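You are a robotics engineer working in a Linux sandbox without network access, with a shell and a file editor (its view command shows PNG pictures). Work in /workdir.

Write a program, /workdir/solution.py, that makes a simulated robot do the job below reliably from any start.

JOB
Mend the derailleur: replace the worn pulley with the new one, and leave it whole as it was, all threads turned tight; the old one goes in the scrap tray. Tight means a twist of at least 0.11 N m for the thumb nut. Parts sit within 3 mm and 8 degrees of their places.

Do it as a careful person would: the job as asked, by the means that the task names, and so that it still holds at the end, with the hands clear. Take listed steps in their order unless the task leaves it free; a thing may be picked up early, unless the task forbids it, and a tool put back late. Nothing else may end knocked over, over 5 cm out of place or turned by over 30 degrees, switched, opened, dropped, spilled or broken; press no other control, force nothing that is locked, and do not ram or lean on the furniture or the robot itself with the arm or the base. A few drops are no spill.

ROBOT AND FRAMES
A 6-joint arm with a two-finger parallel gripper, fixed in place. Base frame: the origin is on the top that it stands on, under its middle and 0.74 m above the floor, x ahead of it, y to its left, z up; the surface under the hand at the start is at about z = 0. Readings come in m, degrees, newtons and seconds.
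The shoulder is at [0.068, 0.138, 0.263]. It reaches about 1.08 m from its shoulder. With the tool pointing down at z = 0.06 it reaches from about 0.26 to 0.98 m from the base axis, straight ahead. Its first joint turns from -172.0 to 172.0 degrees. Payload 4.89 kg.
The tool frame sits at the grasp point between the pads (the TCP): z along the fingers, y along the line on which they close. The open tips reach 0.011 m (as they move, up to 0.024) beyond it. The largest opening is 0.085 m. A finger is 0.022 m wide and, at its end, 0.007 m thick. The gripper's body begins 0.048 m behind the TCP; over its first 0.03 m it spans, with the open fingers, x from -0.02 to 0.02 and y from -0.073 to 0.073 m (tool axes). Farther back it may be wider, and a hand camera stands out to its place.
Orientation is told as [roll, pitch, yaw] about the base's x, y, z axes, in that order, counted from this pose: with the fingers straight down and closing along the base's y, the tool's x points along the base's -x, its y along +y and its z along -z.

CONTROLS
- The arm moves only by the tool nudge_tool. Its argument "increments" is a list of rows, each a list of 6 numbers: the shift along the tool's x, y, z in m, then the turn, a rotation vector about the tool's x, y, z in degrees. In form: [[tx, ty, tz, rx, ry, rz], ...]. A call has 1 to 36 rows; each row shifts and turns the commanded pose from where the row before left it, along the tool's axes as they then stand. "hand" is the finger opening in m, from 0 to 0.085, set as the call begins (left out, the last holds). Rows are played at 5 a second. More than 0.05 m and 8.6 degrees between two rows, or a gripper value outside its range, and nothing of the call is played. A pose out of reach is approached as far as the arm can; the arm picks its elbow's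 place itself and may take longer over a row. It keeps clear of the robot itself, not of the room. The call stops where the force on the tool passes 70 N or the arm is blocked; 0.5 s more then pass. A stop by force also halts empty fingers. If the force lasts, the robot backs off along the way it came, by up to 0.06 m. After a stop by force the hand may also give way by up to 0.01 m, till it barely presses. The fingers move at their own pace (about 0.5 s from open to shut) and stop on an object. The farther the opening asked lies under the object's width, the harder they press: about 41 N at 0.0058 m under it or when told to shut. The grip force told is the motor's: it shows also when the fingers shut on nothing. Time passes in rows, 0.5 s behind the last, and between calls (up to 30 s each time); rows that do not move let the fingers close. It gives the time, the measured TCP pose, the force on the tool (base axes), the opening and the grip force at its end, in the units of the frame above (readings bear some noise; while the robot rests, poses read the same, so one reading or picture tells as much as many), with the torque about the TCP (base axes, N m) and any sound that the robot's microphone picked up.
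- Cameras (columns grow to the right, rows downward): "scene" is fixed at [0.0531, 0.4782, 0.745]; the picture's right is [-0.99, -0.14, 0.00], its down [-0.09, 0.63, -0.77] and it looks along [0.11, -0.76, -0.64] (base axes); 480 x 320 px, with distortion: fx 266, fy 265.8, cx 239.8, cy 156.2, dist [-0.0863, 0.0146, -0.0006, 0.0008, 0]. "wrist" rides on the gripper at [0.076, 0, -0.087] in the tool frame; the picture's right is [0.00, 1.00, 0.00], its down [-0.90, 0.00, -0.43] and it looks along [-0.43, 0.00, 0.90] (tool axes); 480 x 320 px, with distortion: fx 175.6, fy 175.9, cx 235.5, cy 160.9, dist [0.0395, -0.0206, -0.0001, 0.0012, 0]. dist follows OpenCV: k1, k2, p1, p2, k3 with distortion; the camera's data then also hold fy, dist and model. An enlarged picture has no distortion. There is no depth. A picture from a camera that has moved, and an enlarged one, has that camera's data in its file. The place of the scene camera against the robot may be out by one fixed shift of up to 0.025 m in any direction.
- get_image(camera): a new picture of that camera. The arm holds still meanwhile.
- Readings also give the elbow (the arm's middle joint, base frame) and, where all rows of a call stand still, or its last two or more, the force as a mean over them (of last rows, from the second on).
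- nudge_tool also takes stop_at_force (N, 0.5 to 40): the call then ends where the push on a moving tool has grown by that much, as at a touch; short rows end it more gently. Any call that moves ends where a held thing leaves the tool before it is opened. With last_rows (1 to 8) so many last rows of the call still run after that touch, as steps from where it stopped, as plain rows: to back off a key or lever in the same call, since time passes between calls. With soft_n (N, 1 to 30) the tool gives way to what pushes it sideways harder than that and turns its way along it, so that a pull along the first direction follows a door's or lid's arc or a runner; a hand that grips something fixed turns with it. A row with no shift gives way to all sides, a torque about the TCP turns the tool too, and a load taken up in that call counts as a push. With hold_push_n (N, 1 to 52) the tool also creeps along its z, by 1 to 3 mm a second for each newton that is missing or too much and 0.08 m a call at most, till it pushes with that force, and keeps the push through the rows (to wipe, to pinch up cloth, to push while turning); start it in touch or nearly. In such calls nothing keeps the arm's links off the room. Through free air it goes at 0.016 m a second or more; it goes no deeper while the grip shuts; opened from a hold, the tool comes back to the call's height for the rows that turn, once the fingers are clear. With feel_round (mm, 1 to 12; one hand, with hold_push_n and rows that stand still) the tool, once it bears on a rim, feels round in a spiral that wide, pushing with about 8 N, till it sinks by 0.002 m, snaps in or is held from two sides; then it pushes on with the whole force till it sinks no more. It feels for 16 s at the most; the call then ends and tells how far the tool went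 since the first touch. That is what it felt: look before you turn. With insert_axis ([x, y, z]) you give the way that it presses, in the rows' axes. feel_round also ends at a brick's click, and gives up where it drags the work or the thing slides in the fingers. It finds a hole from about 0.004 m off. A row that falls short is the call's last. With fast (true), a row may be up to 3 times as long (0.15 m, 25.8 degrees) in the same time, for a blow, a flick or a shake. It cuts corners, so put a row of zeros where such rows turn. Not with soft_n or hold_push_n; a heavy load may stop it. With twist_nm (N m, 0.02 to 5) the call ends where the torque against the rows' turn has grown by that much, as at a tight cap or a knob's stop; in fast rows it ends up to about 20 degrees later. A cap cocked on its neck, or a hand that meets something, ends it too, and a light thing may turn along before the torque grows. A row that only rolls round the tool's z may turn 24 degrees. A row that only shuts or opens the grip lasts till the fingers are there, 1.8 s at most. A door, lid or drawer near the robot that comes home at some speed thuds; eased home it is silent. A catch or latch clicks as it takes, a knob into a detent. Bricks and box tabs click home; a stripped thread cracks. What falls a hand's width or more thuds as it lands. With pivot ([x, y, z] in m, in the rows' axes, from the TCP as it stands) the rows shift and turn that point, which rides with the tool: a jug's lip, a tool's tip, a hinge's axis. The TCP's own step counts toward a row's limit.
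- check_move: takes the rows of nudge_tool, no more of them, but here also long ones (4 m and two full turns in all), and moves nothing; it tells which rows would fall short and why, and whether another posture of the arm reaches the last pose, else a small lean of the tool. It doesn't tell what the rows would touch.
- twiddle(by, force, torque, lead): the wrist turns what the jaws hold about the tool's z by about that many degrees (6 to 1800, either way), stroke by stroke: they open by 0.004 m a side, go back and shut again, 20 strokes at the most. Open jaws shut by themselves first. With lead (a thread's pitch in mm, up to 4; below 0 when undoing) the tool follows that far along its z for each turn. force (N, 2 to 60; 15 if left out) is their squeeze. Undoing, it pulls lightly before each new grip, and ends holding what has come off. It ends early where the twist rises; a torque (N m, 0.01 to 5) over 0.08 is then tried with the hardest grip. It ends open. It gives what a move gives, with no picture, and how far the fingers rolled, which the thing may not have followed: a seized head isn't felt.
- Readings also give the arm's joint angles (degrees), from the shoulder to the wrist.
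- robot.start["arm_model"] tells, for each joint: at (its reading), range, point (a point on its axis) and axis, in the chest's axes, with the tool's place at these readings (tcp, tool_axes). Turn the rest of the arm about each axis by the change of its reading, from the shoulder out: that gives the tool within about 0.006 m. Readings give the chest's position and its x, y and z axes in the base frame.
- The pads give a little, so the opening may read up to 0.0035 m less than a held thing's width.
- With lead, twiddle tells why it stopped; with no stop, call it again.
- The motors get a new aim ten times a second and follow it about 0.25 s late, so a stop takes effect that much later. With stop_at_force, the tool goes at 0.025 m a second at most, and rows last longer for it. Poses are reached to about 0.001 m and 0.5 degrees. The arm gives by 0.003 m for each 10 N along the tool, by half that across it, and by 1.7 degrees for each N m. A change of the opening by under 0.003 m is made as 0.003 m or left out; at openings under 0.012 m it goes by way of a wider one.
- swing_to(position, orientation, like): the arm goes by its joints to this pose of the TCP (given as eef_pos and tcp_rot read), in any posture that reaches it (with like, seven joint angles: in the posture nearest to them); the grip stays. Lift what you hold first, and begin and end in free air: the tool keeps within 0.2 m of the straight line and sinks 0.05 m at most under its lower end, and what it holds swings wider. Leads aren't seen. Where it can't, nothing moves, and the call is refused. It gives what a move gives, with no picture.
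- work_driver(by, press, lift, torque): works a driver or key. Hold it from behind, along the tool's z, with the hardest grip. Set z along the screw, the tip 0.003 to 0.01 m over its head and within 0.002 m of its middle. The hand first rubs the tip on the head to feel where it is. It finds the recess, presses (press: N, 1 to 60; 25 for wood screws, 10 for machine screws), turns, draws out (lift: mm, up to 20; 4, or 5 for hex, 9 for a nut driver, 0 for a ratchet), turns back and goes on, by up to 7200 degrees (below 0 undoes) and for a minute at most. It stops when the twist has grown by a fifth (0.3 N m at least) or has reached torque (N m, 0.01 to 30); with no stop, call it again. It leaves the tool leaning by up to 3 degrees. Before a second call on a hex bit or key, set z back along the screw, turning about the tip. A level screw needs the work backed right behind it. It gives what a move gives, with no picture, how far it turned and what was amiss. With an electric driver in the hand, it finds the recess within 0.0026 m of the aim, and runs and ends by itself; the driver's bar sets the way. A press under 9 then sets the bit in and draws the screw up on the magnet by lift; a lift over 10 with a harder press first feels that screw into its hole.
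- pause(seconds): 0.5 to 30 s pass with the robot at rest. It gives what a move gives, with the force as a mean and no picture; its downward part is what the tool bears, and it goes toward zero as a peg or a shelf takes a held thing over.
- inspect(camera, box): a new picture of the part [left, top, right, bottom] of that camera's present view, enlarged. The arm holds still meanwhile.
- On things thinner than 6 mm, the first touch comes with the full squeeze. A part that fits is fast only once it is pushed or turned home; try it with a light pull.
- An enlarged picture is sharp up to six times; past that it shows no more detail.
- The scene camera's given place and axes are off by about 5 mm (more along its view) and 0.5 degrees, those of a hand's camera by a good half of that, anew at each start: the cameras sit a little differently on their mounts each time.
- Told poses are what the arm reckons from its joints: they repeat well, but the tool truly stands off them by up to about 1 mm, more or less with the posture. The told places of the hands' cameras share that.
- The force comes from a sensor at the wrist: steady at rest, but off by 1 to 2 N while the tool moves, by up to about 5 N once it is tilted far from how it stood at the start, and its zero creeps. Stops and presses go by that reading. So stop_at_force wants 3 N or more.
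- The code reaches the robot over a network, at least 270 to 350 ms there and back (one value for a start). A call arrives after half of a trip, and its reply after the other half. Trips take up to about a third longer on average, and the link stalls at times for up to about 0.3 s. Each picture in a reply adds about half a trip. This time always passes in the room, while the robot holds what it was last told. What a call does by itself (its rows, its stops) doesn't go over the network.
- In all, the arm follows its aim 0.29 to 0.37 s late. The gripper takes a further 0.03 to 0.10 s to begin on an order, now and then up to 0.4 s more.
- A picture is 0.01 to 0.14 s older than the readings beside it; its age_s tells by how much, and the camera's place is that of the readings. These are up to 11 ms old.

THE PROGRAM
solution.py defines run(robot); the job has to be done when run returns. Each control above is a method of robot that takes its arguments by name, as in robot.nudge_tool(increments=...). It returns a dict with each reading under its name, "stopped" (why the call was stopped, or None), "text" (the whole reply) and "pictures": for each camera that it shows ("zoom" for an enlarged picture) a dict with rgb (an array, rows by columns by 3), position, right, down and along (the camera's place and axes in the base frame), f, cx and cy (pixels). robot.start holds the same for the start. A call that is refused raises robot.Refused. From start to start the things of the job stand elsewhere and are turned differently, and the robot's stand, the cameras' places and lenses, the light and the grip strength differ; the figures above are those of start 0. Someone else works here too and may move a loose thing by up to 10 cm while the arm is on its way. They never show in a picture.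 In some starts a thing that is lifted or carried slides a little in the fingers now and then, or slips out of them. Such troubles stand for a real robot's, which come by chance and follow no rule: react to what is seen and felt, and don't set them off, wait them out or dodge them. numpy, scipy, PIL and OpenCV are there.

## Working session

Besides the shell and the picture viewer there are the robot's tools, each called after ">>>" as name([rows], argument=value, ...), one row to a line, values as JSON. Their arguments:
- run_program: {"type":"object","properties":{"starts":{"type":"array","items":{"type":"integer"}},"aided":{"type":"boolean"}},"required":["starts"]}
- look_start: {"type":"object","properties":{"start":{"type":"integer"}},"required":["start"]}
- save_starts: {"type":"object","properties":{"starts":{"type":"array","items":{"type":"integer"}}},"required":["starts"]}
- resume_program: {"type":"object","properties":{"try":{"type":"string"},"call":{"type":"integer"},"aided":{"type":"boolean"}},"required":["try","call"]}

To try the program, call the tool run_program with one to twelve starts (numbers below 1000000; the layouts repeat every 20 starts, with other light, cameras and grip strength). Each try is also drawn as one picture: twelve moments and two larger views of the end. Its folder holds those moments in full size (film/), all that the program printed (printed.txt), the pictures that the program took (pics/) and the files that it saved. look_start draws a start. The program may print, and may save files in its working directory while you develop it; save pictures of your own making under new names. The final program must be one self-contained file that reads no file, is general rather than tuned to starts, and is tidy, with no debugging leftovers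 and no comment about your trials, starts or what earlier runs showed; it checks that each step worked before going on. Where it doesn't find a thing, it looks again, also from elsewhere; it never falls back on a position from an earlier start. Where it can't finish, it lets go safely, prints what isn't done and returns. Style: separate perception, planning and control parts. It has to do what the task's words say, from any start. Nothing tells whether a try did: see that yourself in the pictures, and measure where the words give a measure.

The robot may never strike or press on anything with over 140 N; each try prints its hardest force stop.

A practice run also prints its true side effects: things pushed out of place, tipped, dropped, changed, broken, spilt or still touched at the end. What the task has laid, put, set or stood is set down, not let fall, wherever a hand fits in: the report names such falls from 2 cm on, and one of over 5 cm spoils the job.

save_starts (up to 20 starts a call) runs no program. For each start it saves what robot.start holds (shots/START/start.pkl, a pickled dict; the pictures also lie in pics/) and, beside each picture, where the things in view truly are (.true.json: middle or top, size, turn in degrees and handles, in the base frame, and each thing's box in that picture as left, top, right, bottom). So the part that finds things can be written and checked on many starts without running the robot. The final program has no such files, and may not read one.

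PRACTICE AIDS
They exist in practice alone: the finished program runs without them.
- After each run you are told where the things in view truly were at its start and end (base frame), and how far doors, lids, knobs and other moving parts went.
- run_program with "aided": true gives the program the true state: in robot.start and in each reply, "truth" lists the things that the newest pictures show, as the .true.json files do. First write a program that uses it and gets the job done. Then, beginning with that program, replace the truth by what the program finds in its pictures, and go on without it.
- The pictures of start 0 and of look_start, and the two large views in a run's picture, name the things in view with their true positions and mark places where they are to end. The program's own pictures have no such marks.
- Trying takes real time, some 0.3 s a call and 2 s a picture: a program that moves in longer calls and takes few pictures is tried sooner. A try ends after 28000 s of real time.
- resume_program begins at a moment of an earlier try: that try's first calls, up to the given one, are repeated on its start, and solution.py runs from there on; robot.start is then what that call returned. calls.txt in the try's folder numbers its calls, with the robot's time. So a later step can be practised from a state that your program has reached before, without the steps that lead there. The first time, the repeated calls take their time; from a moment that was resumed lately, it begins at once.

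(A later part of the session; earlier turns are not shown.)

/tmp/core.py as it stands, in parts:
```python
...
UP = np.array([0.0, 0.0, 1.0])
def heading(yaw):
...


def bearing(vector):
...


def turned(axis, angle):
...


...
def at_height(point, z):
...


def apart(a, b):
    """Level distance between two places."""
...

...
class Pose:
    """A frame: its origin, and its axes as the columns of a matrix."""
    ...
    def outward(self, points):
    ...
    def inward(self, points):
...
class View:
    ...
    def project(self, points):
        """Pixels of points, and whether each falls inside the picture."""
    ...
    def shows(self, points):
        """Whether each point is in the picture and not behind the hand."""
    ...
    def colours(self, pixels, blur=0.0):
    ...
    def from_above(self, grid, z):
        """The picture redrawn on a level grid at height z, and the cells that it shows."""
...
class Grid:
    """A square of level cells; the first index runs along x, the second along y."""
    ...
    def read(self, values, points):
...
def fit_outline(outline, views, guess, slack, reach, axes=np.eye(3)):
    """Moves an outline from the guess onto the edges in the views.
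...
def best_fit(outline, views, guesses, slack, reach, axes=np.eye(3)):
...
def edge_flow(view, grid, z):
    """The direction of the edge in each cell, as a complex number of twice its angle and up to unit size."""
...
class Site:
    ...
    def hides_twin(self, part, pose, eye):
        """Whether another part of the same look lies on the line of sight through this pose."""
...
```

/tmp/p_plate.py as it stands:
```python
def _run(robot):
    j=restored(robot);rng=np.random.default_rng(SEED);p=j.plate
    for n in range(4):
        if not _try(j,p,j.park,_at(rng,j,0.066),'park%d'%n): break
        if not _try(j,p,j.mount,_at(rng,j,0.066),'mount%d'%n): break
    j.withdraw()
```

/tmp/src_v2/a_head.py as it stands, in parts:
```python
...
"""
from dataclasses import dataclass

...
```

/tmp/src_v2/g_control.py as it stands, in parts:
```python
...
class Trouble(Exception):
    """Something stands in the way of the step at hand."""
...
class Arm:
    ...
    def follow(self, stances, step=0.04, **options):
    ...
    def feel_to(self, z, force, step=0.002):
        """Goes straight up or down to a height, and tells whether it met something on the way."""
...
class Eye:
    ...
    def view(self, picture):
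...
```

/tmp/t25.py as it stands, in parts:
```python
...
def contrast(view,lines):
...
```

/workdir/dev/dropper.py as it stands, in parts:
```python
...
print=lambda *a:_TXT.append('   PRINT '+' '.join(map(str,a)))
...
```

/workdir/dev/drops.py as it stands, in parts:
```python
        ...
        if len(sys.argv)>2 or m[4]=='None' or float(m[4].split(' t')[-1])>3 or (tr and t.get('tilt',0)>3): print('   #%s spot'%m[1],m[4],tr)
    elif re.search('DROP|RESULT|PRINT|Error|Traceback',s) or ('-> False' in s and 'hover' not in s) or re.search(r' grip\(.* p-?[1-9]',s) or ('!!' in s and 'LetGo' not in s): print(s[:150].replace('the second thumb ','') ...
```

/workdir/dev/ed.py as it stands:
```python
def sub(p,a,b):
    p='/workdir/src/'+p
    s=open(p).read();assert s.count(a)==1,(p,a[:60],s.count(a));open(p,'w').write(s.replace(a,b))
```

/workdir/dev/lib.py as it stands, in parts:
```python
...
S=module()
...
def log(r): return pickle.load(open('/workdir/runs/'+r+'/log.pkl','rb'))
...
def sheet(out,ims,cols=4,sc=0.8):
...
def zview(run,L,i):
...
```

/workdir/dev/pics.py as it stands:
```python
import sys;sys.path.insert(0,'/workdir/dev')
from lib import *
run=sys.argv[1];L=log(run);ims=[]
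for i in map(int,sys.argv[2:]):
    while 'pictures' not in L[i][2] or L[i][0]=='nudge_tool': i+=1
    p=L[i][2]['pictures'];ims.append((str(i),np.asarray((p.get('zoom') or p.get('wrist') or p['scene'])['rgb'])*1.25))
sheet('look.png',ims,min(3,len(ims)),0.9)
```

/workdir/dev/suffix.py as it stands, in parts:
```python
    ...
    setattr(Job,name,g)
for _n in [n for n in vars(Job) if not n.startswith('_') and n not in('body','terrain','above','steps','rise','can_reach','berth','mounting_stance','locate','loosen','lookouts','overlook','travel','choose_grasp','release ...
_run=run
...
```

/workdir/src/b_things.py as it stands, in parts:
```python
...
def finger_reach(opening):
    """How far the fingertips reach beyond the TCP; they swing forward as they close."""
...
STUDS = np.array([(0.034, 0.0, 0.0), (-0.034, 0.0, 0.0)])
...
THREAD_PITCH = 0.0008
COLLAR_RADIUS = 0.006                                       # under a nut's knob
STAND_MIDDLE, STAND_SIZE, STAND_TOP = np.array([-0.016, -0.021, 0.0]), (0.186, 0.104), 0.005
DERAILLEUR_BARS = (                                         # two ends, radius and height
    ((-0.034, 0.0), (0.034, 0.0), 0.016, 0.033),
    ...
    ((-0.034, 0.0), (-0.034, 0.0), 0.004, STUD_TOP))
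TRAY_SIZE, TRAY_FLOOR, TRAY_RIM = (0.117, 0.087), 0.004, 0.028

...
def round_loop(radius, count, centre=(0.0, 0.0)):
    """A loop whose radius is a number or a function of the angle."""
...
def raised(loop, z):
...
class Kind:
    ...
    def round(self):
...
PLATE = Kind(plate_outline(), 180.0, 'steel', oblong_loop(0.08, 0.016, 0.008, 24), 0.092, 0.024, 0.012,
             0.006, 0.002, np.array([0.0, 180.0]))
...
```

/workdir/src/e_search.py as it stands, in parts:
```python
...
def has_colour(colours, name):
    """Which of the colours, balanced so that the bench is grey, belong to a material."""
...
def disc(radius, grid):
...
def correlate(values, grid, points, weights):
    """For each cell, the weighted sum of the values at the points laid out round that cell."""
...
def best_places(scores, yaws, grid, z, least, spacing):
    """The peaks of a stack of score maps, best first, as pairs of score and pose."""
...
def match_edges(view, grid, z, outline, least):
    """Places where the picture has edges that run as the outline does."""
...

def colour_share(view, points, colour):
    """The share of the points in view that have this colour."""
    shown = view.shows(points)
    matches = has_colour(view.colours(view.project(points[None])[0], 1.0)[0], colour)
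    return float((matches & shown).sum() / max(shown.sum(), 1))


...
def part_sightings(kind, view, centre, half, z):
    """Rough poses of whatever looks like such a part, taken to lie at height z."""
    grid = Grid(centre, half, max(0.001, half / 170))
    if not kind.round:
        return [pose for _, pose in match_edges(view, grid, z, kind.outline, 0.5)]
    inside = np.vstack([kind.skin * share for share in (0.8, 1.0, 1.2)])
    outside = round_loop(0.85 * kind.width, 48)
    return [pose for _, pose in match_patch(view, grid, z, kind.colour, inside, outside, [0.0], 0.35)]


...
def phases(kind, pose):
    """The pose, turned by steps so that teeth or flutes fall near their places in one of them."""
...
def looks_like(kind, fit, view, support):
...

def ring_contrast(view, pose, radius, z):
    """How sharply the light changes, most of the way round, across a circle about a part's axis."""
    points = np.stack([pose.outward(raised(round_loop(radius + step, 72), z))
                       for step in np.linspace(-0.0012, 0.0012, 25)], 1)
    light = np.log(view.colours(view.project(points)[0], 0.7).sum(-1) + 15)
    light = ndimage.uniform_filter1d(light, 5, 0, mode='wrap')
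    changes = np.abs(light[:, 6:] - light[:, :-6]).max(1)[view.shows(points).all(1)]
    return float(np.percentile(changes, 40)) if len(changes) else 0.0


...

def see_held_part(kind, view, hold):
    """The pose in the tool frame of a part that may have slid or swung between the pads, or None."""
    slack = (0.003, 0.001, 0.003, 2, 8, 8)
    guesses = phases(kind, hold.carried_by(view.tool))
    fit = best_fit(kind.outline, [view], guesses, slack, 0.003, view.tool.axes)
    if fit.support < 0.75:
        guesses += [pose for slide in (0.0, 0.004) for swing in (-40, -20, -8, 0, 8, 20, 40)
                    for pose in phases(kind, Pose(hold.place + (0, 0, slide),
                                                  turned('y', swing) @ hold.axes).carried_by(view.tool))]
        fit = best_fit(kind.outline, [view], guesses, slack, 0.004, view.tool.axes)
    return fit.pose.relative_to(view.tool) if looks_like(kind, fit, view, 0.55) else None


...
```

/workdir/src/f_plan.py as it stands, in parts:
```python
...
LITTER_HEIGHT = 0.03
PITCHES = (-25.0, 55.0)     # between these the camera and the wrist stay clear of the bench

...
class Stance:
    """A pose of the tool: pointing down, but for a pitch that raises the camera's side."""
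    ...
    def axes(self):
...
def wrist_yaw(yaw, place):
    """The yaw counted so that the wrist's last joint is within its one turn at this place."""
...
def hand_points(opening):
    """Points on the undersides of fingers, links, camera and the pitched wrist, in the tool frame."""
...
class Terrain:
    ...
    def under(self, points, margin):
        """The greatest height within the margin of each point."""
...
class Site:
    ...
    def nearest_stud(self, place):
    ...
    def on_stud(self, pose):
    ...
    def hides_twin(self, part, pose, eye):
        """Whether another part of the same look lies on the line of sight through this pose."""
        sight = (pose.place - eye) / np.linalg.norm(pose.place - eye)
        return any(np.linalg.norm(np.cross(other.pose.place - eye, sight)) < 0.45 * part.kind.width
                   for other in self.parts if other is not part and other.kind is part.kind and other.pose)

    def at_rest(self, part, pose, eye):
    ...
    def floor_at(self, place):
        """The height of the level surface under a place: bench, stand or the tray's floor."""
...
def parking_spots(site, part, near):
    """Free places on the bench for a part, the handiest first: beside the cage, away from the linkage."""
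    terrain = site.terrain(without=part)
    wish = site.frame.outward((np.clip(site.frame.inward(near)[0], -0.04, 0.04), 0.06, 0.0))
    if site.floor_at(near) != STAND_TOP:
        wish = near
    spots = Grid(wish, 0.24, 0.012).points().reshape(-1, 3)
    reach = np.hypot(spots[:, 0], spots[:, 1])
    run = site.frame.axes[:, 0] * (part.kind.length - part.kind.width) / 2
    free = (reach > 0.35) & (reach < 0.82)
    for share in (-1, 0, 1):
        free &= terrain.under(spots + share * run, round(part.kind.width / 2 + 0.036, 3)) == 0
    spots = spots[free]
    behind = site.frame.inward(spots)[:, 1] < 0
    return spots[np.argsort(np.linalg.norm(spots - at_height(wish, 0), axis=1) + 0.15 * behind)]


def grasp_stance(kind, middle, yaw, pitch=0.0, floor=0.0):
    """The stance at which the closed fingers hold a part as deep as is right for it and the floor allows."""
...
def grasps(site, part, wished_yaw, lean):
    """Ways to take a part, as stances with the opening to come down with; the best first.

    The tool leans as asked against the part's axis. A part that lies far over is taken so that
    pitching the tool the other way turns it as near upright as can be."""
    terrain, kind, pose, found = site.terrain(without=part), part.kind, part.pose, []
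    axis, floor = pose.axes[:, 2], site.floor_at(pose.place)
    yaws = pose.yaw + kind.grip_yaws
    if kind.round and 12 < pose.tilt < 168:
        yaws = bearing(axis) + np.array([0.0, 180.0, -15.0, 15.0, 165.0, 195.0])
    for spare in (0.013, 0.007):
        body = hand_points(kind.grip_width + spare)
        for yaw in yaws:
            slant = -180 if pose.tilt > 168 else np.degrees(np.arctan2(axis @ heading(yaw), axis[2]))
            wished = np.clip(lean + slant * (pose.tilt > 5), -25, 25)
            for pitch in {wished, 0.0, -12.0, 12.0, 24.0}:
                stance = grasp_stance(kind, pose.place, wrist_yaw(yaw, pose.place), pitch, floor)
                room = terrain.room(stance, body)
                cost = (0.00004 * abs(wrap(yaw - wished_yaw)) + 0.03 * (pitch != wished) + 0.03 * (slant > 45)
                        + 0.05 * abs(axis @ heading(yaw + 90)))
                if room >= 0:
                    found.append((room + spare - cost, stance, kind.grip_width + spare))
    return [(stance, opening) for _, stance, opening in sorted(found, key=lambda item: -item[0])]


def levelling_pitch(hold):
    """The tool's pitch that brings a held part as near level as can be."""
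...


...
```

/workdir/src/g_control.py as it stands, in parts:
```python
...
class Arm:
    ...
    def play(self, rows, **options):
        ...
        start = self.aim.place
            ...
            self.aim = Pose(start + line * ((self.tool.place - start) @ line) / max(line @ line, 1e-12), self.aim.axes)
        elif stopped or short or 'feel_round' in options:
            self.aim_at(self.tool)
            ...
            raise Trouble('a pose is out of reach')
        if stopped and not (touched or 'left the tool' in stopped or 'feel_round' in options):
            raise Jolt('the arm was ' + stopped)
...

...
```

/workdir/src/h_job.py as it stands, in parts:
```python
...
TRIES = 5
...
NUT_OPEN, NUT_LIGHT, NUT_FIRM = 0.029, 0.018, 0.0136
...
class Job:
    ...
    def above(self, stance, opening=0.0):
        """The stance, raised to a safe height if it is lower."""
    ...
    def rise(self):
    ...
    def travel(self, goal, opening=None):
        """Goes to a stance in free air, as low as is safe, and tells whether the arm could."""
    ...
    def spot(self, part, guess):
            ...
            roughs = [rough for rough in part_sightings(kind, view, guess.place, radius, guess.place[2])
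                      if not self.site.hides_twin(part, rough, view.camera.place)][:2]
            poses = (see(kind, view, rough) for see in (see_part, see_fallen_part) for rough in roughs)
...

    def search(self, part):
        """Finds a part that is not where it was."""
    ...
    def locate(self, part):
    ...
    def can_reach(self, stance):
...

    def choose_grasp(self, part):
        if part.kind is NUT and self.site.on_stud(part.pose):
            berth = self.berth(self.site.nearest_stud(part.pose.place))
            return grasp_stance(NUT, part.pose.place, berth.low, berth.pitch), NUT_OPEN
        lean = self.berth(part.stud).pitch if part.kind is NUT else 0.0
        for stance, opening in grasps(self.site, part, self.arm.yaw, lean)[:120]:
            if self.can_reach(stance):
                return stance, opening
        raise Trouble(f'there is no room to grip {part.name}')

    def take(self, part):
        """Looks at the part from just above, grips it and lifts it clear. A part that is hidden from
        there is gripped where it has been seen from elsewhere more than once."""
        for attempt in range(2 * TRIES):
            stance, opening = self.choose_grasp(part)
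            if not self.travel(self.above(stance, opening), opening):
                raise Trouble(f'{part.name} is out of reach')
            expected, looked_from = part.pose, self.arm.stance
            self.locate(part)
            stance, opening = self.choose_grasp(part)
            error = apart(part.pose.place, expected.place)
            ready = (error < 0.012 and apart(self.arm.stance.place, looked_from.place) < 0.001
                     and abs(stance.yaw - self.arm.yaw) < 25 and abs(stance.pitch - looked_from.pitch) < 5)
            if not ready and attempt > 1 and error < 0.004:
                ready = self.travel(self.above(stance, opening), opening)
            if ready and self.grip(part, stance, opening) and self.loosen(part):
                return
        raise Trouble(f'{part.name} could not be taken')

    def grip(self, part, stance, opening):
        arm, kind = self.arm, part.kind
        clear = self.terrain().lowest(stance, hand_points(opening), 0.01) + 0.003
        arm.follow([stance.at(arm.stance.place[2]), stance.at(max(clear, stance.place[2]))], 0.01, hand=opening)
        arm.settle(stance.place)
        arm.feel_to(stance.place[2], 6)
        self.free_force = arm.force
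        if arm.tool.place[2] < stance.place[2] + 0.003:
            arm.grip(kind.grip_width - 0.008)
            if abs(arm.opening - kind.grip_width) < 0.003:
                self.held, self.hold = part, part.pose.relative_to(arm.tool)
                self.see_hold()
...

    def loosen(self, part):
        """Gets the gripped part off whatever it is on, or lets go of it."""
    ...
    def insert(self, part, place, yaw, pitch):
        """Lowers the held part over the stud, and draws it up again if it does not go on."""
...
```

```bash
cd /workdir && python - <<'E'
import sys;sys.path.insert(0,'dev')
from ed import sub
s=open('src/e_search.py').read()
old=s[s.index('def ring_contrast'):s.index('def see_held_part')]
sub('e_search.py',old,'''def contrast(view, lines):
    """How sharply the light changes along most of a bundle of finely sampled lines."""
    light = np.log(view.colours(view.project(lines)[0], 0.7).sum(-1) + 15)
    light = ndimage.uniform_filter1d(light, 5, 0)
    changes = np.abs(light[:, 6:] - light[:, :-6]).max(1)[view.shows(lines).all(1)]
    return float(np.percentile(changes, 40)) if len(changes) > 4 else np.nan


def ring_contrast(view, pose, radius, z):
    return contrast(view, np.stack([pose.outward(raised(round_loop(radius + step, 72), z))
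                                    for step in np.linspace(-0.0012, 0.0012, 25)], 1))


def nut_right_way_round(view, fit):
    """A nut's collar shows as a ring from straight on, and from aslant by where the bore's mouth lies."""
    pose, eye = fit.pose, fit.pose.inward(view.camera.place)
    over = Pose(pose.outward(0.002 * UP), pose.axes @ turned('x', 180))
    rival = fit_outline(NUT.outline, [view], over, (0.002, 0.002, 0.004, 6, 6, 4), 0.0012)
    face = NUT.outline.levels[0, 0 if eye[2] > 0 else 1]
    ring = (ring_contrast(view, pose, COLLAR_RADIUS, face + 0.0015 * np.sign(eye[2]))
            - 1.5 * ring_contrast(view, pose, 0.0085, face))
    if abs(eye[2]) < 0.8 * np.linalg.norm(eye) or np.isnan(ring):
        return rival.pose if rival.support > fit.support + 0.04 else pose
    return pose if (ring > 0.03) == (eye[2] < 0) else rival.pose


def plate_right_way_round(view, fit):
    """The plate's top bears the rib. Overturned, the plate leans on that rib or balances on it."""
    pose = fit.pose
    xs, ys = np.meshgrid(np.linspace(-0.012, 0.012, 25), np.linspace(-0.006, 0.006, 61), indexing='ij')
    rib = contrast(view, pose.outward(np.stack([xs, ys, np.full_like(xs, PLATE_CORE)], -1)))
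    if np.isnan(rib) or (rib > 0.08) == (pose.inward(view.camera.place)[2] > 0):
        return pose
    rolled = [turned('z', pose.yaw) @ turned('x', roll + 180 * (rib <= 0.08)) for roll in (0, -40, 40)]
    guesses = [Pose(pose.outward(PLATE_CORE * UP) - PLATE_CORE * axes[:, 2], axes) for axes in rolled]
    return best_fit(PLATE.outline, [view], guesses, (0.006, 0.006, 0.012, 15, 15, 15), 0.005).pose


def right_way_round(kind, view, fit):
    """The fitted pose with the right face as its top, which an outline alone does not tell."""
    if kind is NUT:
        return nut_right_way_round(view, fit)
    if kind is PLATE:
        return plate_right_way_round(view, fit)
    return Pose(fit.pose.place, fit.pose.axes @ turned('x', 180 * (fit.pose.tilt > 90)))


def see_part(kind, view, guess):
    """The pose of a part that lies about as guessed, or None."""
    fit = best_fit(kind.outline, [view], phases(kind, guess), (0.004, 0.004, 0.006, 6, 6, 8), 0.003)
    return right_way_round(kind, view, fit) if looks_like(kind, fit, view, 0.7) else None


def see_fallen_part(kind, view, rough):
    """The pose of a part on the line of sight through a rough pose, at any height and tilt, or None."""
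    sight = (view.camera.place - rough.place) / (view.camera.place[2] - rough.place[2])
    tilts = [np.eye(3)] + [Rotation.from_rotvec(tilt * heading(rough.yaw + yaw), degrees=True).as_matrix()
                           for tilt in ((25, 55, 90) if kind is NUT else (20, 40)) for yaw in range(0, 360, 45)]
    guesses = [Pose(rough.place + sight * (z - rough.place[2]), tilt @ rough.axes)
               for z in (0.008, 0.03, 0.052) for tilt in tilts]
    fits = [fit_outline(kind.outline, [view], guess, (0.006, 0.006, 0.012, 15, 15, 15), 0.005) for guess in guesses]
    fits.sort(key=lambda fit: -fit.support)
    guesses = [pose for fit in fits[:6] for pose in phases(kind, fit.pose)]
    fit = best_fit(kind.outline, [view], guesses, (0.004, 0.004, 0.008, 10, 10, 10), 0.002)
    return right_way_round(kind, view, fit) if looks_like(kind, fit, view, 0.6) else None


''')
sub('b_things.py','''COLLAR_RADIUS = 0.006                                       # under a nut's knob
''','''COLLAR_RADIUS = 0.006                                       # under a nut's knob
PLATE_CORE = -0.0045                                        # the plate's sheet, from the middle of sheet and rib
''')
# planning
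sub('f_plan.py','''        yaws = bearing(axis) + np.array([0.0, 180.0, -15.0, 15.0, 165.0, 195.0])
    for spare in (0.013, 0.007):''','''        yaws = bearing(axis) + np.arange(0, 360, 15.0)
    for spare in (0.013, 0.007, 0.004):''')
sub('f_plan.py','''def levelling_pitch(hold):''','''def righting_grasps(site, plate):
    """Stances for pinching an overturned plate near an end, clear of its rib; the roomiest first."""
    terrain, body, found = site.terrain(without=plate), hand_points(PLATE_ASTRIDE), []
    z = site.floor_at(plate.pose.place) + 0.008 + finger_reach(0.0)
    for end in (-0.032, 0.032):
        place = at_height(plate.pose.outward((end, 0.0, PLATE_CORE)), z)
        stances = [Stance(place, wrist_yaw(plate.pose.yaw + turn, place)) for turn in (0, 180)]
        found += [(terrain.room(stance, body), stance) for stance in stances]
    return [stance for room, stance in sorted(found, key=lambda item: -item[0]) if room >= 0]


def clearing_strokes(site, part):
    """Ways to draw a cramped part into the clear, as pairs of a stance with the closed fingertips
    on the part and a level shift; the roomiest first."""
    terrain, body, found = site.terrain(without=part), hand_points(0.0), []
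    hull = part.pose.outward(part.kind.hull())

    def crowding(shift):
        return sum(np.maximum(terrain.under(hull + share * shift, margin) - hull[:, 2].min(), 0).mean()
                   for share in (0.3, 0.6, 1.0) for margin in (0.0, 0.016))

    shift = min((0.025 * heading(yaw) for yaw in range(0, 360, 20)), key=crowding)
    for ahead in (0.0, 0.2, 0.4):
        tip = at_height(part.pose.place + ahead * shift, part.pose.place[2] + part.kind.height / 2)
        for yaw in range(0, 360, 30):
            start = Stance(tip + finger_reach(0.0) * UP, wrist_yaw(yaw, tip))
            room = min(terrain.room(Stance(start.place + share * shift, start.yaw), body) for share in (0, 0.5, 1))
            if room >= 0:
                found.append((room - 0.015 * ahead, start))
    return [(start, shift) for _, start in sorted(found, key=lambda item: -item[0])]


def levelling_pitch(hold):''')
sub('f_plan.py','''PITCHES = ''','''PLATE_ASTRIDE = 0.034       # the opening that takes in the plate's whole width
PITCHES = ''')
# control
sub('g_control.py','''        elif stopped or short or 'feel_round' in options:''','''        elif stopped or short or 'hold_push_n' in options:''')
sub('g_control.py','''        if stopped and not (touched or 'left the tool' in stopped or 'feel_round' in options):''','''        if stopped and not (touched or 'left the tool' in stopped or 'hold_push_n' in options):''')
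s=open('src/h_job.py').read()
old=s[s.index('    def choose_grasp(self, part):'):s.index('    def grip(self, part')]
sub('h_job.py',old,'''    def choose_grasp(self, part):
        """A stance and an opening for taking the part, or None if it lies amiss or too cramped."""
        if part.kind is PLATE and part.pose.tilt > 60:
            return None
        if part.kind is NUT and self.site.on_stud(part.pose):
            berth = self.berth(self.site.nearest_stud(part.pose.place))
            return grasp_stance(NUT, part.pose.place, berth.low, berth.pitch), NUT_OPEN
        lean = self.berth(part.stud).pitch if part.kind is NUT else 0.0
        return next((grasp for grasp in grasps(self.site, part, self.arm.yaw, lean)[:120]
                     if self.can_reach(grasp[0])), None)

    def take(self, part):
        """Looks at the part from just above, grips it and lifts it clear. A part that is hidden from
        there is gripped where it has been seen from elsewhere more than once."""
        for attempt in range(3 * TRIES):
            grasp = self.choose_grasp(part)
            if grasp is None:
                self.rearrange(part)
                continue
            if not self.travel(self.above(*grasp), grasp[1]):
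                raise Trouble(f'{part.name} is out of reach')
            expected, looked_from = part.pose, self.arm.stance
            self.locate(part)
            grasp, error = self.choose_grasp(part), apart(part.pose.place, expected.place)
            if grasp is None:
                continue
            ready = (error < 0.012 and apart(self.arm.stance.place, looked_from.place) < 0.001
                     and abs(grasp[0].yaw - self.arm.yaw) < 25 and abs(grasp[0].pitch - looked_from.pitch) < 5)
            if not ready and attempt > 1 and error < 0.004:
                ready = self.travel(self.above(*grasp), grasp[1])
            if ready and self.grip(part, *grasp) and self.loosen(part):
                return
        raise Trouble(f'{part.name} could not be taken')

    def rearrange(self, part):
        """Makes a part fit to be gripped, and finds it again."""
        if not (part.kind is PLATE and part.pose.tilt > 60 and self.turn_over(part) or self.draw_clear(part)):
            raise Trouble(f'there is no room to grip {part.name}')
        self.rise()
        self.search(part)

    def turn_over(self, plate):
        """Pinches an overturned plate, which stands it on its edge, and tips it on till it lies on its back."""
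        arm = self.arm
        for stance in righting_grasps(self.site, plate):
            if self.can_reach(stance) and self.travel(self.above(stance, PLATE_ASTRIDE), PLATE_ASTRIDE):
                arm.feel_to(stance.place[2], 6, 0.004)
                arm.grip(0.0)
                arm.grip(0.013)
                across = stance.axes[:, 1] * np.sign(stance.axes[:, 1] @ plate.pose.axes[:, 2] + 1e-6)
                arm.follow([Stance(arm.aim.place - 0.014 * across, arm.yaw)], 0.003, stop_at_force=6)
                arm.feel_to(stance.place[2] + 0.018, 9, 0.003)
                return True
        return False

    def draw_clear(self, part):
        """Lays the closed fingertips on a cramped part and draws it a little way into the clear."""
        arm = self.arm
        for stance, shift in clearing_strokes(self.site, part)[:12]:
            if self.can_reach(stance) and self.travel(self.above(stance), 0.0):
                if arm.feel_to(stance.place[2] - 0.004, 4):
                    arm.follow([Stance(arm.aim.place + shift, arm.yaw)], 0.003, hold_push_n=4)
                return True
        return False

''')
E
python dev/mkres.py 018_start235 344; python dev/build.py /tmp/res.py dev/dropper.py /tmp/seed.py /tmp/p_plate.py; sed -i "s/'choose_grasp','release')/'choose_grasp','release','rearrange')/" dev/suffix.py; sed -i "s/re.search('DROP|/re.search('turn_over|draw_clear|DROP|/" dev/drops.py
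```

```text
1957 lines
```

>>> resume_program(try="018_start235", call=344, aided=true)

```text
start 235: the program ran to its end; ended at 664 s after 66 calls; force stops 0; side effects: none; picture: runs/024_start235/film.png
truly, at the start (base frame, m): upper pulley middle [0.421, -0.407, 0.038], turned 135.0 degrees; new pulley middle [0.582, -0.54, 0.005], turned -88.0 degrees; cage plate middle [0.445, -0.431, 0.049], turned 135.0 degrees; thumb nut middle [0.47, -0.455, 0.052], turned 135.0 degrees; thumb nut middle [0.421, -0.407, 0.052], turned 135.0 degrees; worn pulley middle [0.47, -0.455, 0.038], turned 135.0 degrees; scrap tray top [0.672, -0.629, 0.004], turned 135.0 degrees; leaflet middle [0.188, -0.478, 0.133], turned 139.0 degrees
truly, at the end (base frame, m): upper pulley middle [0.421, -0.408, 0.038], turned 135.0 degrees; new pulley middle [0.469, -0.455, 0.038], turned -164.0 degrees; cage plate middle [0.486, -0.383, 0.006], turned 103.0 degrees; thumb nut middle [0.526, -0.389, 0.006], turned 159.0 degrees; thumb nut middle [0.459, -0.335, 0.006], turned 141.0 degrees; scrap tray top [0.672, -0.629, 0.004], turned 135.0 degrees; leaflet middle [0.188, -0.478, 0.133], turned 139.0 degrees; scrap tray middle [0.672, -0.629, 0.014], turned 135.0 degrees
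```

```bash
cd /workdir; python dev/drops.py $(ls runs | tail -1)
```

```text
#2 t585 move(cage plate, g) !! Trouble('there is no room to grip the cage plate')
DROP the cage plate at P[-2.1, 17.9, 69.1] y0.1 t0.4
PRINT the cage plate: it slipped out of the fingers
   #26 spot P[503.4, -382.7, 7.3] y-83.2 t141.0 TRUE [504, -383, 6] t135
#27 t611 take(cage plate) !! Trouble('there is no room to grip the cage plate')
#27 t611 turn_over(cage plate) -> False
#27 t611 draw_clear(cage plate) -> True
   #41 spot None TRUE [486, -383, 6] t135
   #45 spot None TRUE [486, -383, 6] t135
   #49 spot None TRUE [486, -383, 6] t135
   #53 spot None TRUE [486, -383, 6] t135
   #57 spot None TRUE [486, -383, 6] t135
   #64 spot P[386.9, -446.4, 7.2] y-52.6 t16.9 TRUE [486, -383, 6] t135
#65 t659 rearrange(cage plate) !! Trouble('there is no room to grip the cage plate')
#65 t659 draw_clear(cage plate) -> False
RESULT park0 the cage plate FAIL there is no room to grip the cage plate
```

```bash
cd /workdir && python dev/pics.py 024_start235 26 38 41 49 57 64; python dev/calls.py 024_start235 27 37 | cut -c1-230
```

```text
29 t616 n6 [25.9, -1.1, 38.3, 0.0, 0.0, -44.9] {'hand': 0.0} p [504.0, -382.7, 61.4] y 0.1 F [0.2, 0.1, 0.1] T [-0.02, 0.02, 0.01] w 0.0 g 25.0  
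30 t619 n15 [0.0, 0.0, 28.2, 0.0, 0.0, 0.0] {'stop_at_force': 4} p [504.3, -382.7, 43.0] y 0.0 F [0.3, 0.5, 0.2] T [-0.12, 0.03, 0.01] w 0.0 g 23.9 stopped in row 13: the force on the tool 
31 t622 n9 [25.0, 0.0, 0.0, 0.0, 0.0, 0.0] {'hold_push_n': 4} p [478.7, -382.7, 42.5] y 0.1 F [0.7, 1.4, 3.4] T [-0.12, -0.1, -0.01] w 0.0 g 24.8  
32 t623 n2 [-0.1, 0.0, -17.8, 0.1, 0.0, 0.0] {} p [477.8, -382.4, 58.2] y 0.0 F [-0.6, -0.3, -0.8] T [0.05, -0.1, 0.0] w 0.0 g 24.4  
34 t625 n4 [-52.8, 0.0, -79.5, 0.0, 0.3, 0.0] {'hand': 0.085} p [531.4, -382.1, 137.5] y 0.0 F [-0.6, -0.5, -0.9] T [0.06, -0.08, -0.02] w 0.0851 g 0.1  
35 get_image {'camera': 'wrist'}
```

View /workdir/pics/look.png

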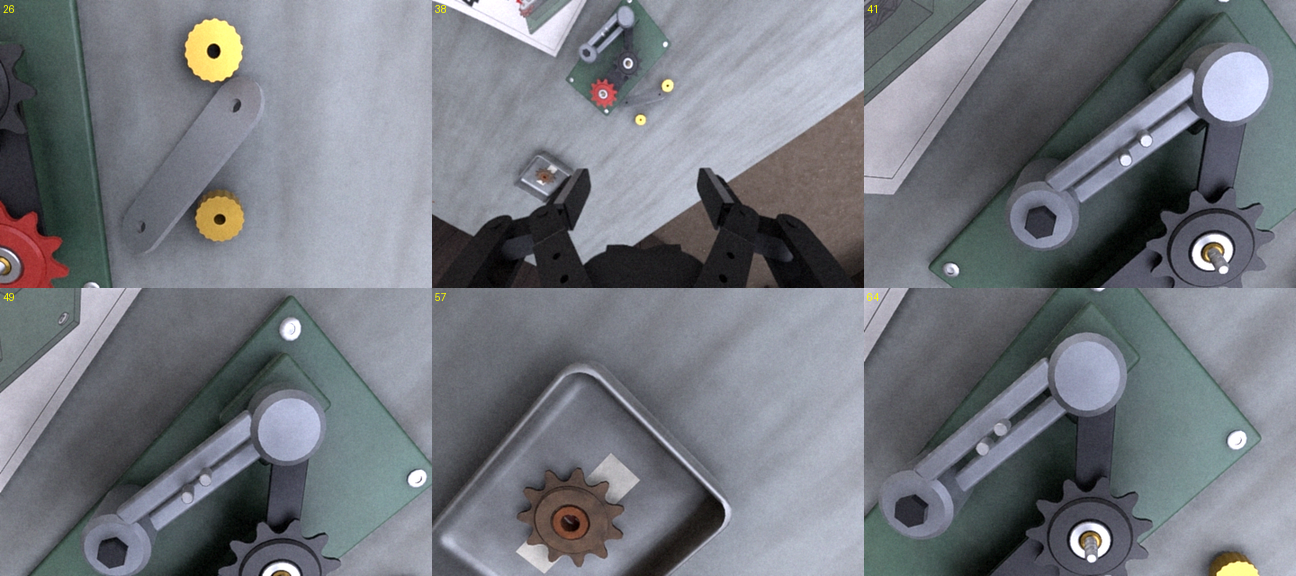

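```bash
cd /workdir && python - <<'E'
import sys;sys.path.insert(0,'dev')
from ed import sub
sub('f_plan.py','''        """Whether another part of the same look lies on the line of sight through this pose."""
        sight = (pose.place - eye) / np.linalg.norm(pose.place - eye)
        return any(np.linalg.norm(np.cross(other.pose.place - eye, sight)) < 0.45 * part.kind.width
                   for other in self.parts if other is not part and other.kind is part.kind and other.pose)
''','''        """Whether something else of the same look lies on the line of sight through this pose."""
        twins = [(other.pose.place, 0.45 * part.kind.width) for other in self.parts
                 if other is not part and other.kind is part.kind and other.pose]
        if part.kind is PLATE:
            twins.append((self.frame.outward(LINKAGE_MIDDLE), 0.025))
        sight = (pose.place - eye) / np.linalg.norm(pose.place - eye)
        return any(np.linalg.norm(np.cross(place - eye, sight)) < radius for place, radius in twins)
''')
sub('b_things.py','''TRAY_SIZE, TRAY_FLOOR''','''LINKAGE_MIDDLE = np.array([-0.036, -0.051, 0.05])           # a steel bar, much like the plate to look at
TRAY_SIZE, TRAY_FLOOR''')
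sub('e_search.py','''        return [pose for _, pose in match_edges(view, grid, z, kind.outline, 0.5)]
''','''        aslant = replace(kind.outline, points=kind.outline.points * (1.0, 0.78))
        found = match_edges(view, grid, z, kind.outline, 0.5) + match_edges(view, grid, z, aslant, 0.45)
        return [pose for _, pose in sorted(found, key=lambda item: -item[0])]
''')
sub('a_head.py','import dataclass','import dataclass, replace')
sub('f_plan.py','''    """Free places on the bench for a part, the handiest first: beside the cage, away from the linkage."""
    terrain = site.terrain(without=part)
    wish = site.frame.outward((np.clip(site.frame.inward(near)[0], -0.04, 0.04), 0.06, 0.0))
''','''    """Free places on the bench for a part, the handiest first. The plate goes beside the cage, away from
    the linkage, and the nuts to either side of that, so that none is carried over another."""
    terrain = site.terrain(without=part)
    wish = site.frame.outward((0.11 * np.sign(STUDS[part.stud, 0]) if part.kind is NUT else 0.0, 0.08, 0.0))
''')
E
cat > /tmp/t26.py <<'E'
import sys,re,os;sys.path.insert(0,'dev')
from lib import *
for run,idx,c in (('024_start235',(23,35,38),(0.49,-0.383,0)),('022_start235',(23,33),(0.499,-0.384,0))):
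    L=log(run)
    for i in idx:
        while L[i][0]!='get_image': i+=1
        v=zview(run,L,i);grid=S.Grid(np.array(c),0.3,0.3/170)
        for k in (1.0,0.78):
            f=S.match_edges(v,grid,0.012,S.replace(S.PLATE.outline,points=S.PLATE.outline.points*(1,k)),0.35)
            print(run[:3],i,k,[(round(s,2),(p.place[:2]*1e3).round().astype(int).tolist()) for s,p in f[:4]])
E
python /tmp/t26.py
```

```text
024 23 1.0 [(0.57, [382, -464]), (0.52, [626, -591]), (0.51, [342, -556]), (0.51, [501, -365])]
024 23 0.78 [(0.58, [381, -464]), (0.52, [370, -436]), (0.51, [483, -436]), (0.48, [501, -365])]
024 35 1.0 [(0.48, [626, -591]), (0.43, [501, -371]), (0.4, [483, -484]), (0.4, [434, -358])]
024 35 0.78 [(0.5, [483, -436]), (0.47, [626, -591]), (0.43, [451, -406]), (0.4, [472, -498])]
024 38 1.0 [(0.68, [384, -459]), (0.56, [629, -593]), (0.52, [366, -434]), (0.43, [361, -528])]
024 38 0.78 [(0.61, [382, -461]), (0.58, [629, -593]), (0.46, [372, -432]), (0.46, [465, -420])]
022 23 1.0 [(0.57, [384, -462]), (0.55, [626, -592]), (0.53, [494, -384]), (0.5, [342, -555])]
022 23 0.78 [(0.59, [381, -463]), (0.5, [370, -435]), (0.5, [481, -435]), (0.48, [499, -365])]
022 33 1.0 [(0.57, [499, -365]), (0.48, [448, -402]), (0.45, [308, -433]), (0.45, [375, -460])]
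022 33 0.78 [(0.48, [499, -365]), (0.45, [485, -481]), (0.45, [450, -400]), (0.44, [416, -368])]
```

```bash
cd /workdir && cat > /tmp/t27.py <<'E'
import sys,re,os;sys.path.insert(0,'dev')
from lib import *
ims=[]
for run,i,c in (('024_start235',23,(0.5,-0.383,0)),('024_start235',35,(0.49,-0.383,0)),('024_start235',38,(0.49,-0.383,0))):
    L=log(run)
    while L[i][0]!='get_image': i+=1
    v=zview(run,L,i);grid=S.Grid(np.array(c),0.1,0.3/170)
    col,sh=v.from_above(grid,0.009);fl=S.edge_flow(v,grid,0.009)
    hsv=np.stack([(np.angle(fl)/2%np.pi)/np.pi*180,np.full(fl.shape,255),np.abs(fl)*255],-1).astype(np.uint8)
    ims+=[(str(i),col*1.3),('',cv2.cvtColor(hsv,cv2.COLOR_HSV2RGB))]
sheet('look.png',ims[::2]+ims[1::2],3,3.0)
E
python /tmp/t27.py
```

```text
(no output)
```

View /workdir/pics/look.png

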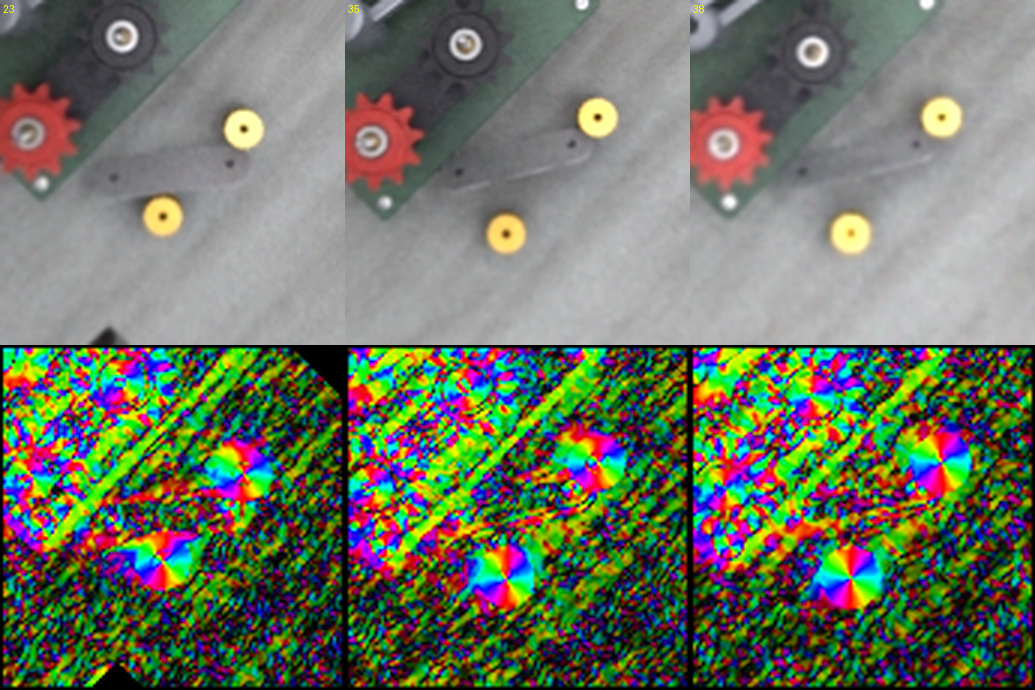

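```bash
cd /workdir && python - <<'E'
import sys;sys.path.insert(0,'dev')
from ed import sub
sub('e_search.py','''        aslant = replace(kind.outline, points=kind.outline.points * (1.0, 0.78))
        found = match_edges(view, grid, z, kind.outline, 0.5) + match_edges(view, grid, z, aslant, 0.45)
        return [pose for _, pose in sorted(found, key=lambda item: -item[0])]
''','''        return [pose for _, pose in match_edges(view, grid, z, kind.outline, 0.5) + match_holes(view, grid, z)]
''')
sub('a_head.py','import dataclass, replace','import dataclass')
sub('e_search.py','''def colour_share(''','''def match_holes(view, grid, z):
    """Places between two dark dots in steel that lie as the plate's holes do."""
    colours, shown = view.from_above(grid, z)
    colours = cv2.GaussianBlur(colours, (0, 0), 0.001 / grid.step)
    light = np.log(colours.mean(-1) + 10)
    ring = disc(0.0065, grid) - np.pad(disc(0.0065 - grid.step, grid), 1)
    dots = cv2.erode(np.where(has_colour(colours, 'steel') & shown, light, 0), ring) - light
    dots = cv2.dilate(np.clip(dots / 0.15, 0, 1), disc(0.002, grid))
    yaws = np.arange(0, 180, 3.0)
    scores = [correlate(dots, grid, (STUDS @ turned('z', yaw).T)[:, :2], 0.5) for yaw in yaws]
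    return best_places(scores, yaws, grid, z, 0.6, 0.03)


def colour_share(''')
E
cat > /tmp/t26.py <<'E'
import sys,re,os;sys.path.insert(0,'dev')
from lib import *
for run,idx,c in (('024_start235',(23,35,38),(0.49,-0.383,0)),('022_start235',(23,33),(0.499,-0.384,0)),('018_start235',(317,),(0.535,-0.316,0)),('018_start244',(331,),(0.451,-0.058,0))):
    L=log(run)
    for i in idx:
        while L[i][0]!='get_image': i+=1
        v=zview(run,L,i);grid=S.Grid(np.array(c),0.3,0.3/170)
        f=S.match_holes(v,grid,0.012)
        print(run[:3],i,[(round(s,2),(p.place[:2]*1e3).round().astype(int).tolist(),round(p.yaw)) for s,p in f[:4]])
for run,i,c in (('024_start235',26,(0.5,-0.383,0)),('022_start235',30,(0.5,-0.383,0)),('022_start235',40,(0.5,-0.383,0))):
    v=zview(run,log(run),i);print([((p.place[:2]*1e3).round().astype(int).tolist(),round(p.yaw)) for p in S.part_sightings(S.PLATE,v,np.array(c),0.06,0.009)])
E
python /tmp/t26.py
```

```text
024 23 [(0.99, [497, -383], 93), (0.62, [469, -424], 15), (0.6, [502, -316], 75)]
024 35 [(0.98, [481, -385], 102)]
024 38 [(0.98, [481, -385], 99), (0.92, [453, -415], 174), (0.67, [412, -448], 78)]
022 23 [(1.0, [494, -384], 84)]
022 33 [(0.78, [460, -425], 12), (0.75, [495, -382], 84)]
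018 320 [(0.98, [526, -318], 129), (0.93, [410, -475], 60), (0.68, [360, -454], 87), (0.66, [392, -440], 174)]
018 334 [(1.0, [449, -56], 0)]Traceback (most recent call last):
  File "/tmp/t26.py", line 11, in <module>
    v=zview(run,log(run),i);print([((p.place[:2]*1e3).round().astype(int).tolist(),round(p.yaw)) for p in S.part_sightings(S.PLATE,v,np.array(c),0.06,0.009)])
                                                                                                          ~~~~~~~~~~~~~~~~^^^^^^^^^^^^^^^^^^^^^^^^^^^^^^^^^^
  File "/tmp/core.py", line 582, in part_sightings
    return [pose for _, pose in match_edges(view, grid, z, kind.outline, 0.5) + match_holes(view, grid, z)]
                                                                                ~~~~~~~~~~~^^^^^^^^^^^^^^^
  File "/tmp/core.py", line 547, in match_holes
    ring = disc(0.0065, grid) - np.pad(disc(0.0065 - grid.step, grid), 1)
           ~~~~~~~~~~~~~~~~~~~^~~~~~~~~~~~~~~~~~~~~~~~~~~~~~~~~~~~~~~~~~~
ValueError: operands could not be broadcast together with shapes (13,13) (15,15) 
```

```bash
cd /workdir && python - <<'E'
import sys;sys.path.insert(0,'dev')
from ed import sub
sub('e_search.py','''    ring = disc(0.0065, grid) - np.pad(disc(0.0065 - grid.step, grid), 1)
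''','''    ring = disc(0.0065, grid)
    ring[ndimage.binary_erosion(ring)] = 0
''')
sub('e_search.py','''        return [pose for _, pose in match_edges(view, grid, z, kind.outline, 0.5) + match_holes(view, grid, z)]
''','''        found = match_edges(view, grid, z, kind.outline, 0.5) + match_holes(view, grid, z)
        return [pose for _, pose in sorted(found, key=lambda item: -item[0])]
''')
sub('e_search.py','return best_places(scores, yaws, grid, z, 0.6, 0.03)','return best_places(scores, yaws, grid, z, 0.7, 0.03)')
sub('h_job.py','''if not self.site.hides_twin(part, rough, view.camera.place)][:2]''','''if not self.site.hides_twin(part, rough, view.camera.place)][:3]''')
E
python /tmp/t26.py | tail -3;  python dev/build.py /tmp/res.py dev/dropper.py /tmp/seed.py /tmp/p_plate.py
```

```text
[([500, -384], 93), ([500, -385], 96)]
[]
[([495, -384], 84), ([499, -366], 136)]
1977 lines
```

>>> resume_program(try="018_start235", call=344, aided=true)

```text
start 235: the program ran to its end; ended at 1096 s after 371 calls; force stops 0; side effects: none; picture: runs/025_start235/film.png
truly, at the start (base frame, m): upper pulley middle [0.421, -0.407, 0.038], turned 135.0 degrees; new pulley middle [0.582, -0.54, 0.005], turned -88.0 degrees; cage plate middle [0.445, -0.431, 0.049], turned 135.0 degrees; thumb nut middle [0.47, -0.455, 0.052], turned 135.0 degrees; thumb nut middle [0.421, -0.407, 0.052], turned 135.0 degrees; worn pulley middle [0.47, -0.455, 0.038], turned 135.0 degrees; scrap tray top [0.672, -0.629, 0.004], turned 135.0 degrees; leaflet middle [0.188, -0.478, 0.133], turned 139.0 degrees
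truly, at the end (base frame, m): upper pulley middle [0.421, -0.408, 0.038], turned 135.0 degrees; new pulley middle [0.47, -0.455, 0.038], turned -166.0 degrees; cage plate middle [0.458, -0.376, 0.012], turned 138.0 degrees; thumb nut middle [0.524, -0.389, 0.006], turned 148.0 degrees; thumb nut middle [0.479, -0.338, 0.006], turned 145.0 degrees; scrap tray top [0.672, -0.629, 0.004], turned 135.0 degrees; leaflet middle [0.187, -0.48, 0.133], turned 138.0 degrees; scrap tray middle [0.672, -0.629, 0.014], turned 135.0 degrees
```

```bash
cd /workdir; python dev/drops.py $(ls runs | tail -1)
```

```text
DROP the cage plate at P[0.1, 18.2, 69.2] y0.1 t0.3
PRINT the cage plate: it slipped out of the fingers
RESULT park0 the cage plate ok
#49 t640 move(cage plate, g) !! Trouble('there is no room to grip the cage plate')
DROP the cage plate at P[7.9, 37.3, 69.2] y-0.3 t0.2
PRINT the cage plate: it slipped out of the fingers
   #73 spot P[503.1, -381.4, 10.9] y-68.8 t156.7 TRUE [504, -382, 9] t158
#74 t670 take(cage plate) !! Trouble('there is no room to grip the cage plate')
#74 t670 turn_over(cage plate) -> False
#74 t670 draw_clear(cage plate) -> True
   #84 spot P[502.7, -382.7, 8.6] y-70.3 t162.8 TRUE [503, -382, 9] t162
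#85 t685 turn_over(cage plate) -> False
#85 t685 draw_clear(cage plate) -> True
   #96 spot P[479.1, -383.7, 6.0] y-73.6 t180.0 TRUE [479, -383, 7] t176
#97 t702 turn_over(cage plate) -> False
#97 t702 draw_clear(cage plate) -> True
   #108 spot P[497.0, -397.8, 6.0] y-74.3 t180.0 TRUE [497, -397, 6] t180
#109 t718 turn_over(cage plate) -> True
   #123 spot P[484.3, -401.2, 6.0] y-71.3 t180.0 TRUE [485, -401, 6] t180
#124 t740 turn_over(cage plate) -> True
   #138 spot P[482.6, -395.0, 6.6] y-44.7 t134.7 TRUE [483, -395, 6] t135
#139 t761 turn_over(cage plate) -> False
#139 t761 draw_clear(cage plate) -> True
   #150 spot P[478.0, -381.6, 6.0] y-44.6 t180.0 TRUE [478, -381, 6] t180
#151 t780 turn_over(cage plate) -> False
#151 t780 draw_clear(cage plate) -> True
   #162 spot P[459.9, -366.9, 6.0] y-44.7 t180.0 TRUE [460, -366, 6] t180
#163 t798 turn_over(cage plate) -> True
   #177 spot P[440.2, -374.3, 25.6] y-43.0 t129.4 TRUE [452, -372, 6] t135
#178 t819 turn_over(cage plate) -> True
   #192 spot P[451.3, -371.9, -0.2] y-47.4 t148.4 TRUE [456, -369, 6] t135
#193 t841 turn_over(cage plate) -> True
   #207 spot P[458.6, -368.0, 2.2] y-49.4 t144.6 TRUE [464, -364, 6] t135
#208 t864 turn_over(cage plate) -> True
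   #222 spot P[464.0, -361.2, 5.6] y-47.0 t142.2 TRUE [469, -357, 6] t135
#223 t885 turn_over(cage plate) -> True
   #237 spot None TRUE [472, -353, 12] t90
   #241 spot None TRUE [472, -353, 12] t90
   #245 spot None TRUE [472, -353, 12] t90
   #249 spot None TRUE [472, -353, 12] t90
   #253 spot None TRUE [472, -353, 12] t90
   #260 spot None TRUE [472, -353, 12] t90
   #264 spot None TRUE [472, -353, 12] t90
   #268 spot None TRUE [472, -353, 12] t90
   #272 spot None TRUE [472, -353, 12] t90
   #276 spot None TRUE [472, -353, 12] t90
   #283 spot P[446.3, -361.7, 32.4] y-49.2 t158.2 TRUE [472, -353, 12] t90
#284 t965 turn_over(cage plate) -> True
   #298 spot None TRUE [458, -376, 12] t90
   #302 spot None TRUE [458, -376, 12] t90
   #306 spot None TRUE [458, -376, 12] t90
   #310 spot None TRUE [458, -376, 12] t90
   #317 spot None TRUE [458, -376, 12] t90
   #321 spot None TRUE [458, -376, 12] t90
   #325 spot None TRUE [458, -376, 12] t90
   #332 spot None TRUE [458, -376, 12] t90
   #336 spot None TRUE [458, -376, 12] t90
   #340 spot None TRUE [458, -376, 12] t90
   #350 spot None TRUE [458, -376, 12] t90
   #354 spot None TRUE [458, -376, 12] t90
   #361 spot None TRUE [458, -376, 12] t90
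   #365 spot None TRUE [458, -376, 12] t90
   #369 spot P[344.6, -528.6, 15.6] y-51.4 t34.2 TRUE [458, -376, 12] t90
#370 t1092 draw_clear(cage plate) -> False
RESULT mount0 the cage plate FAIL there is no room to grip the cage plate
```

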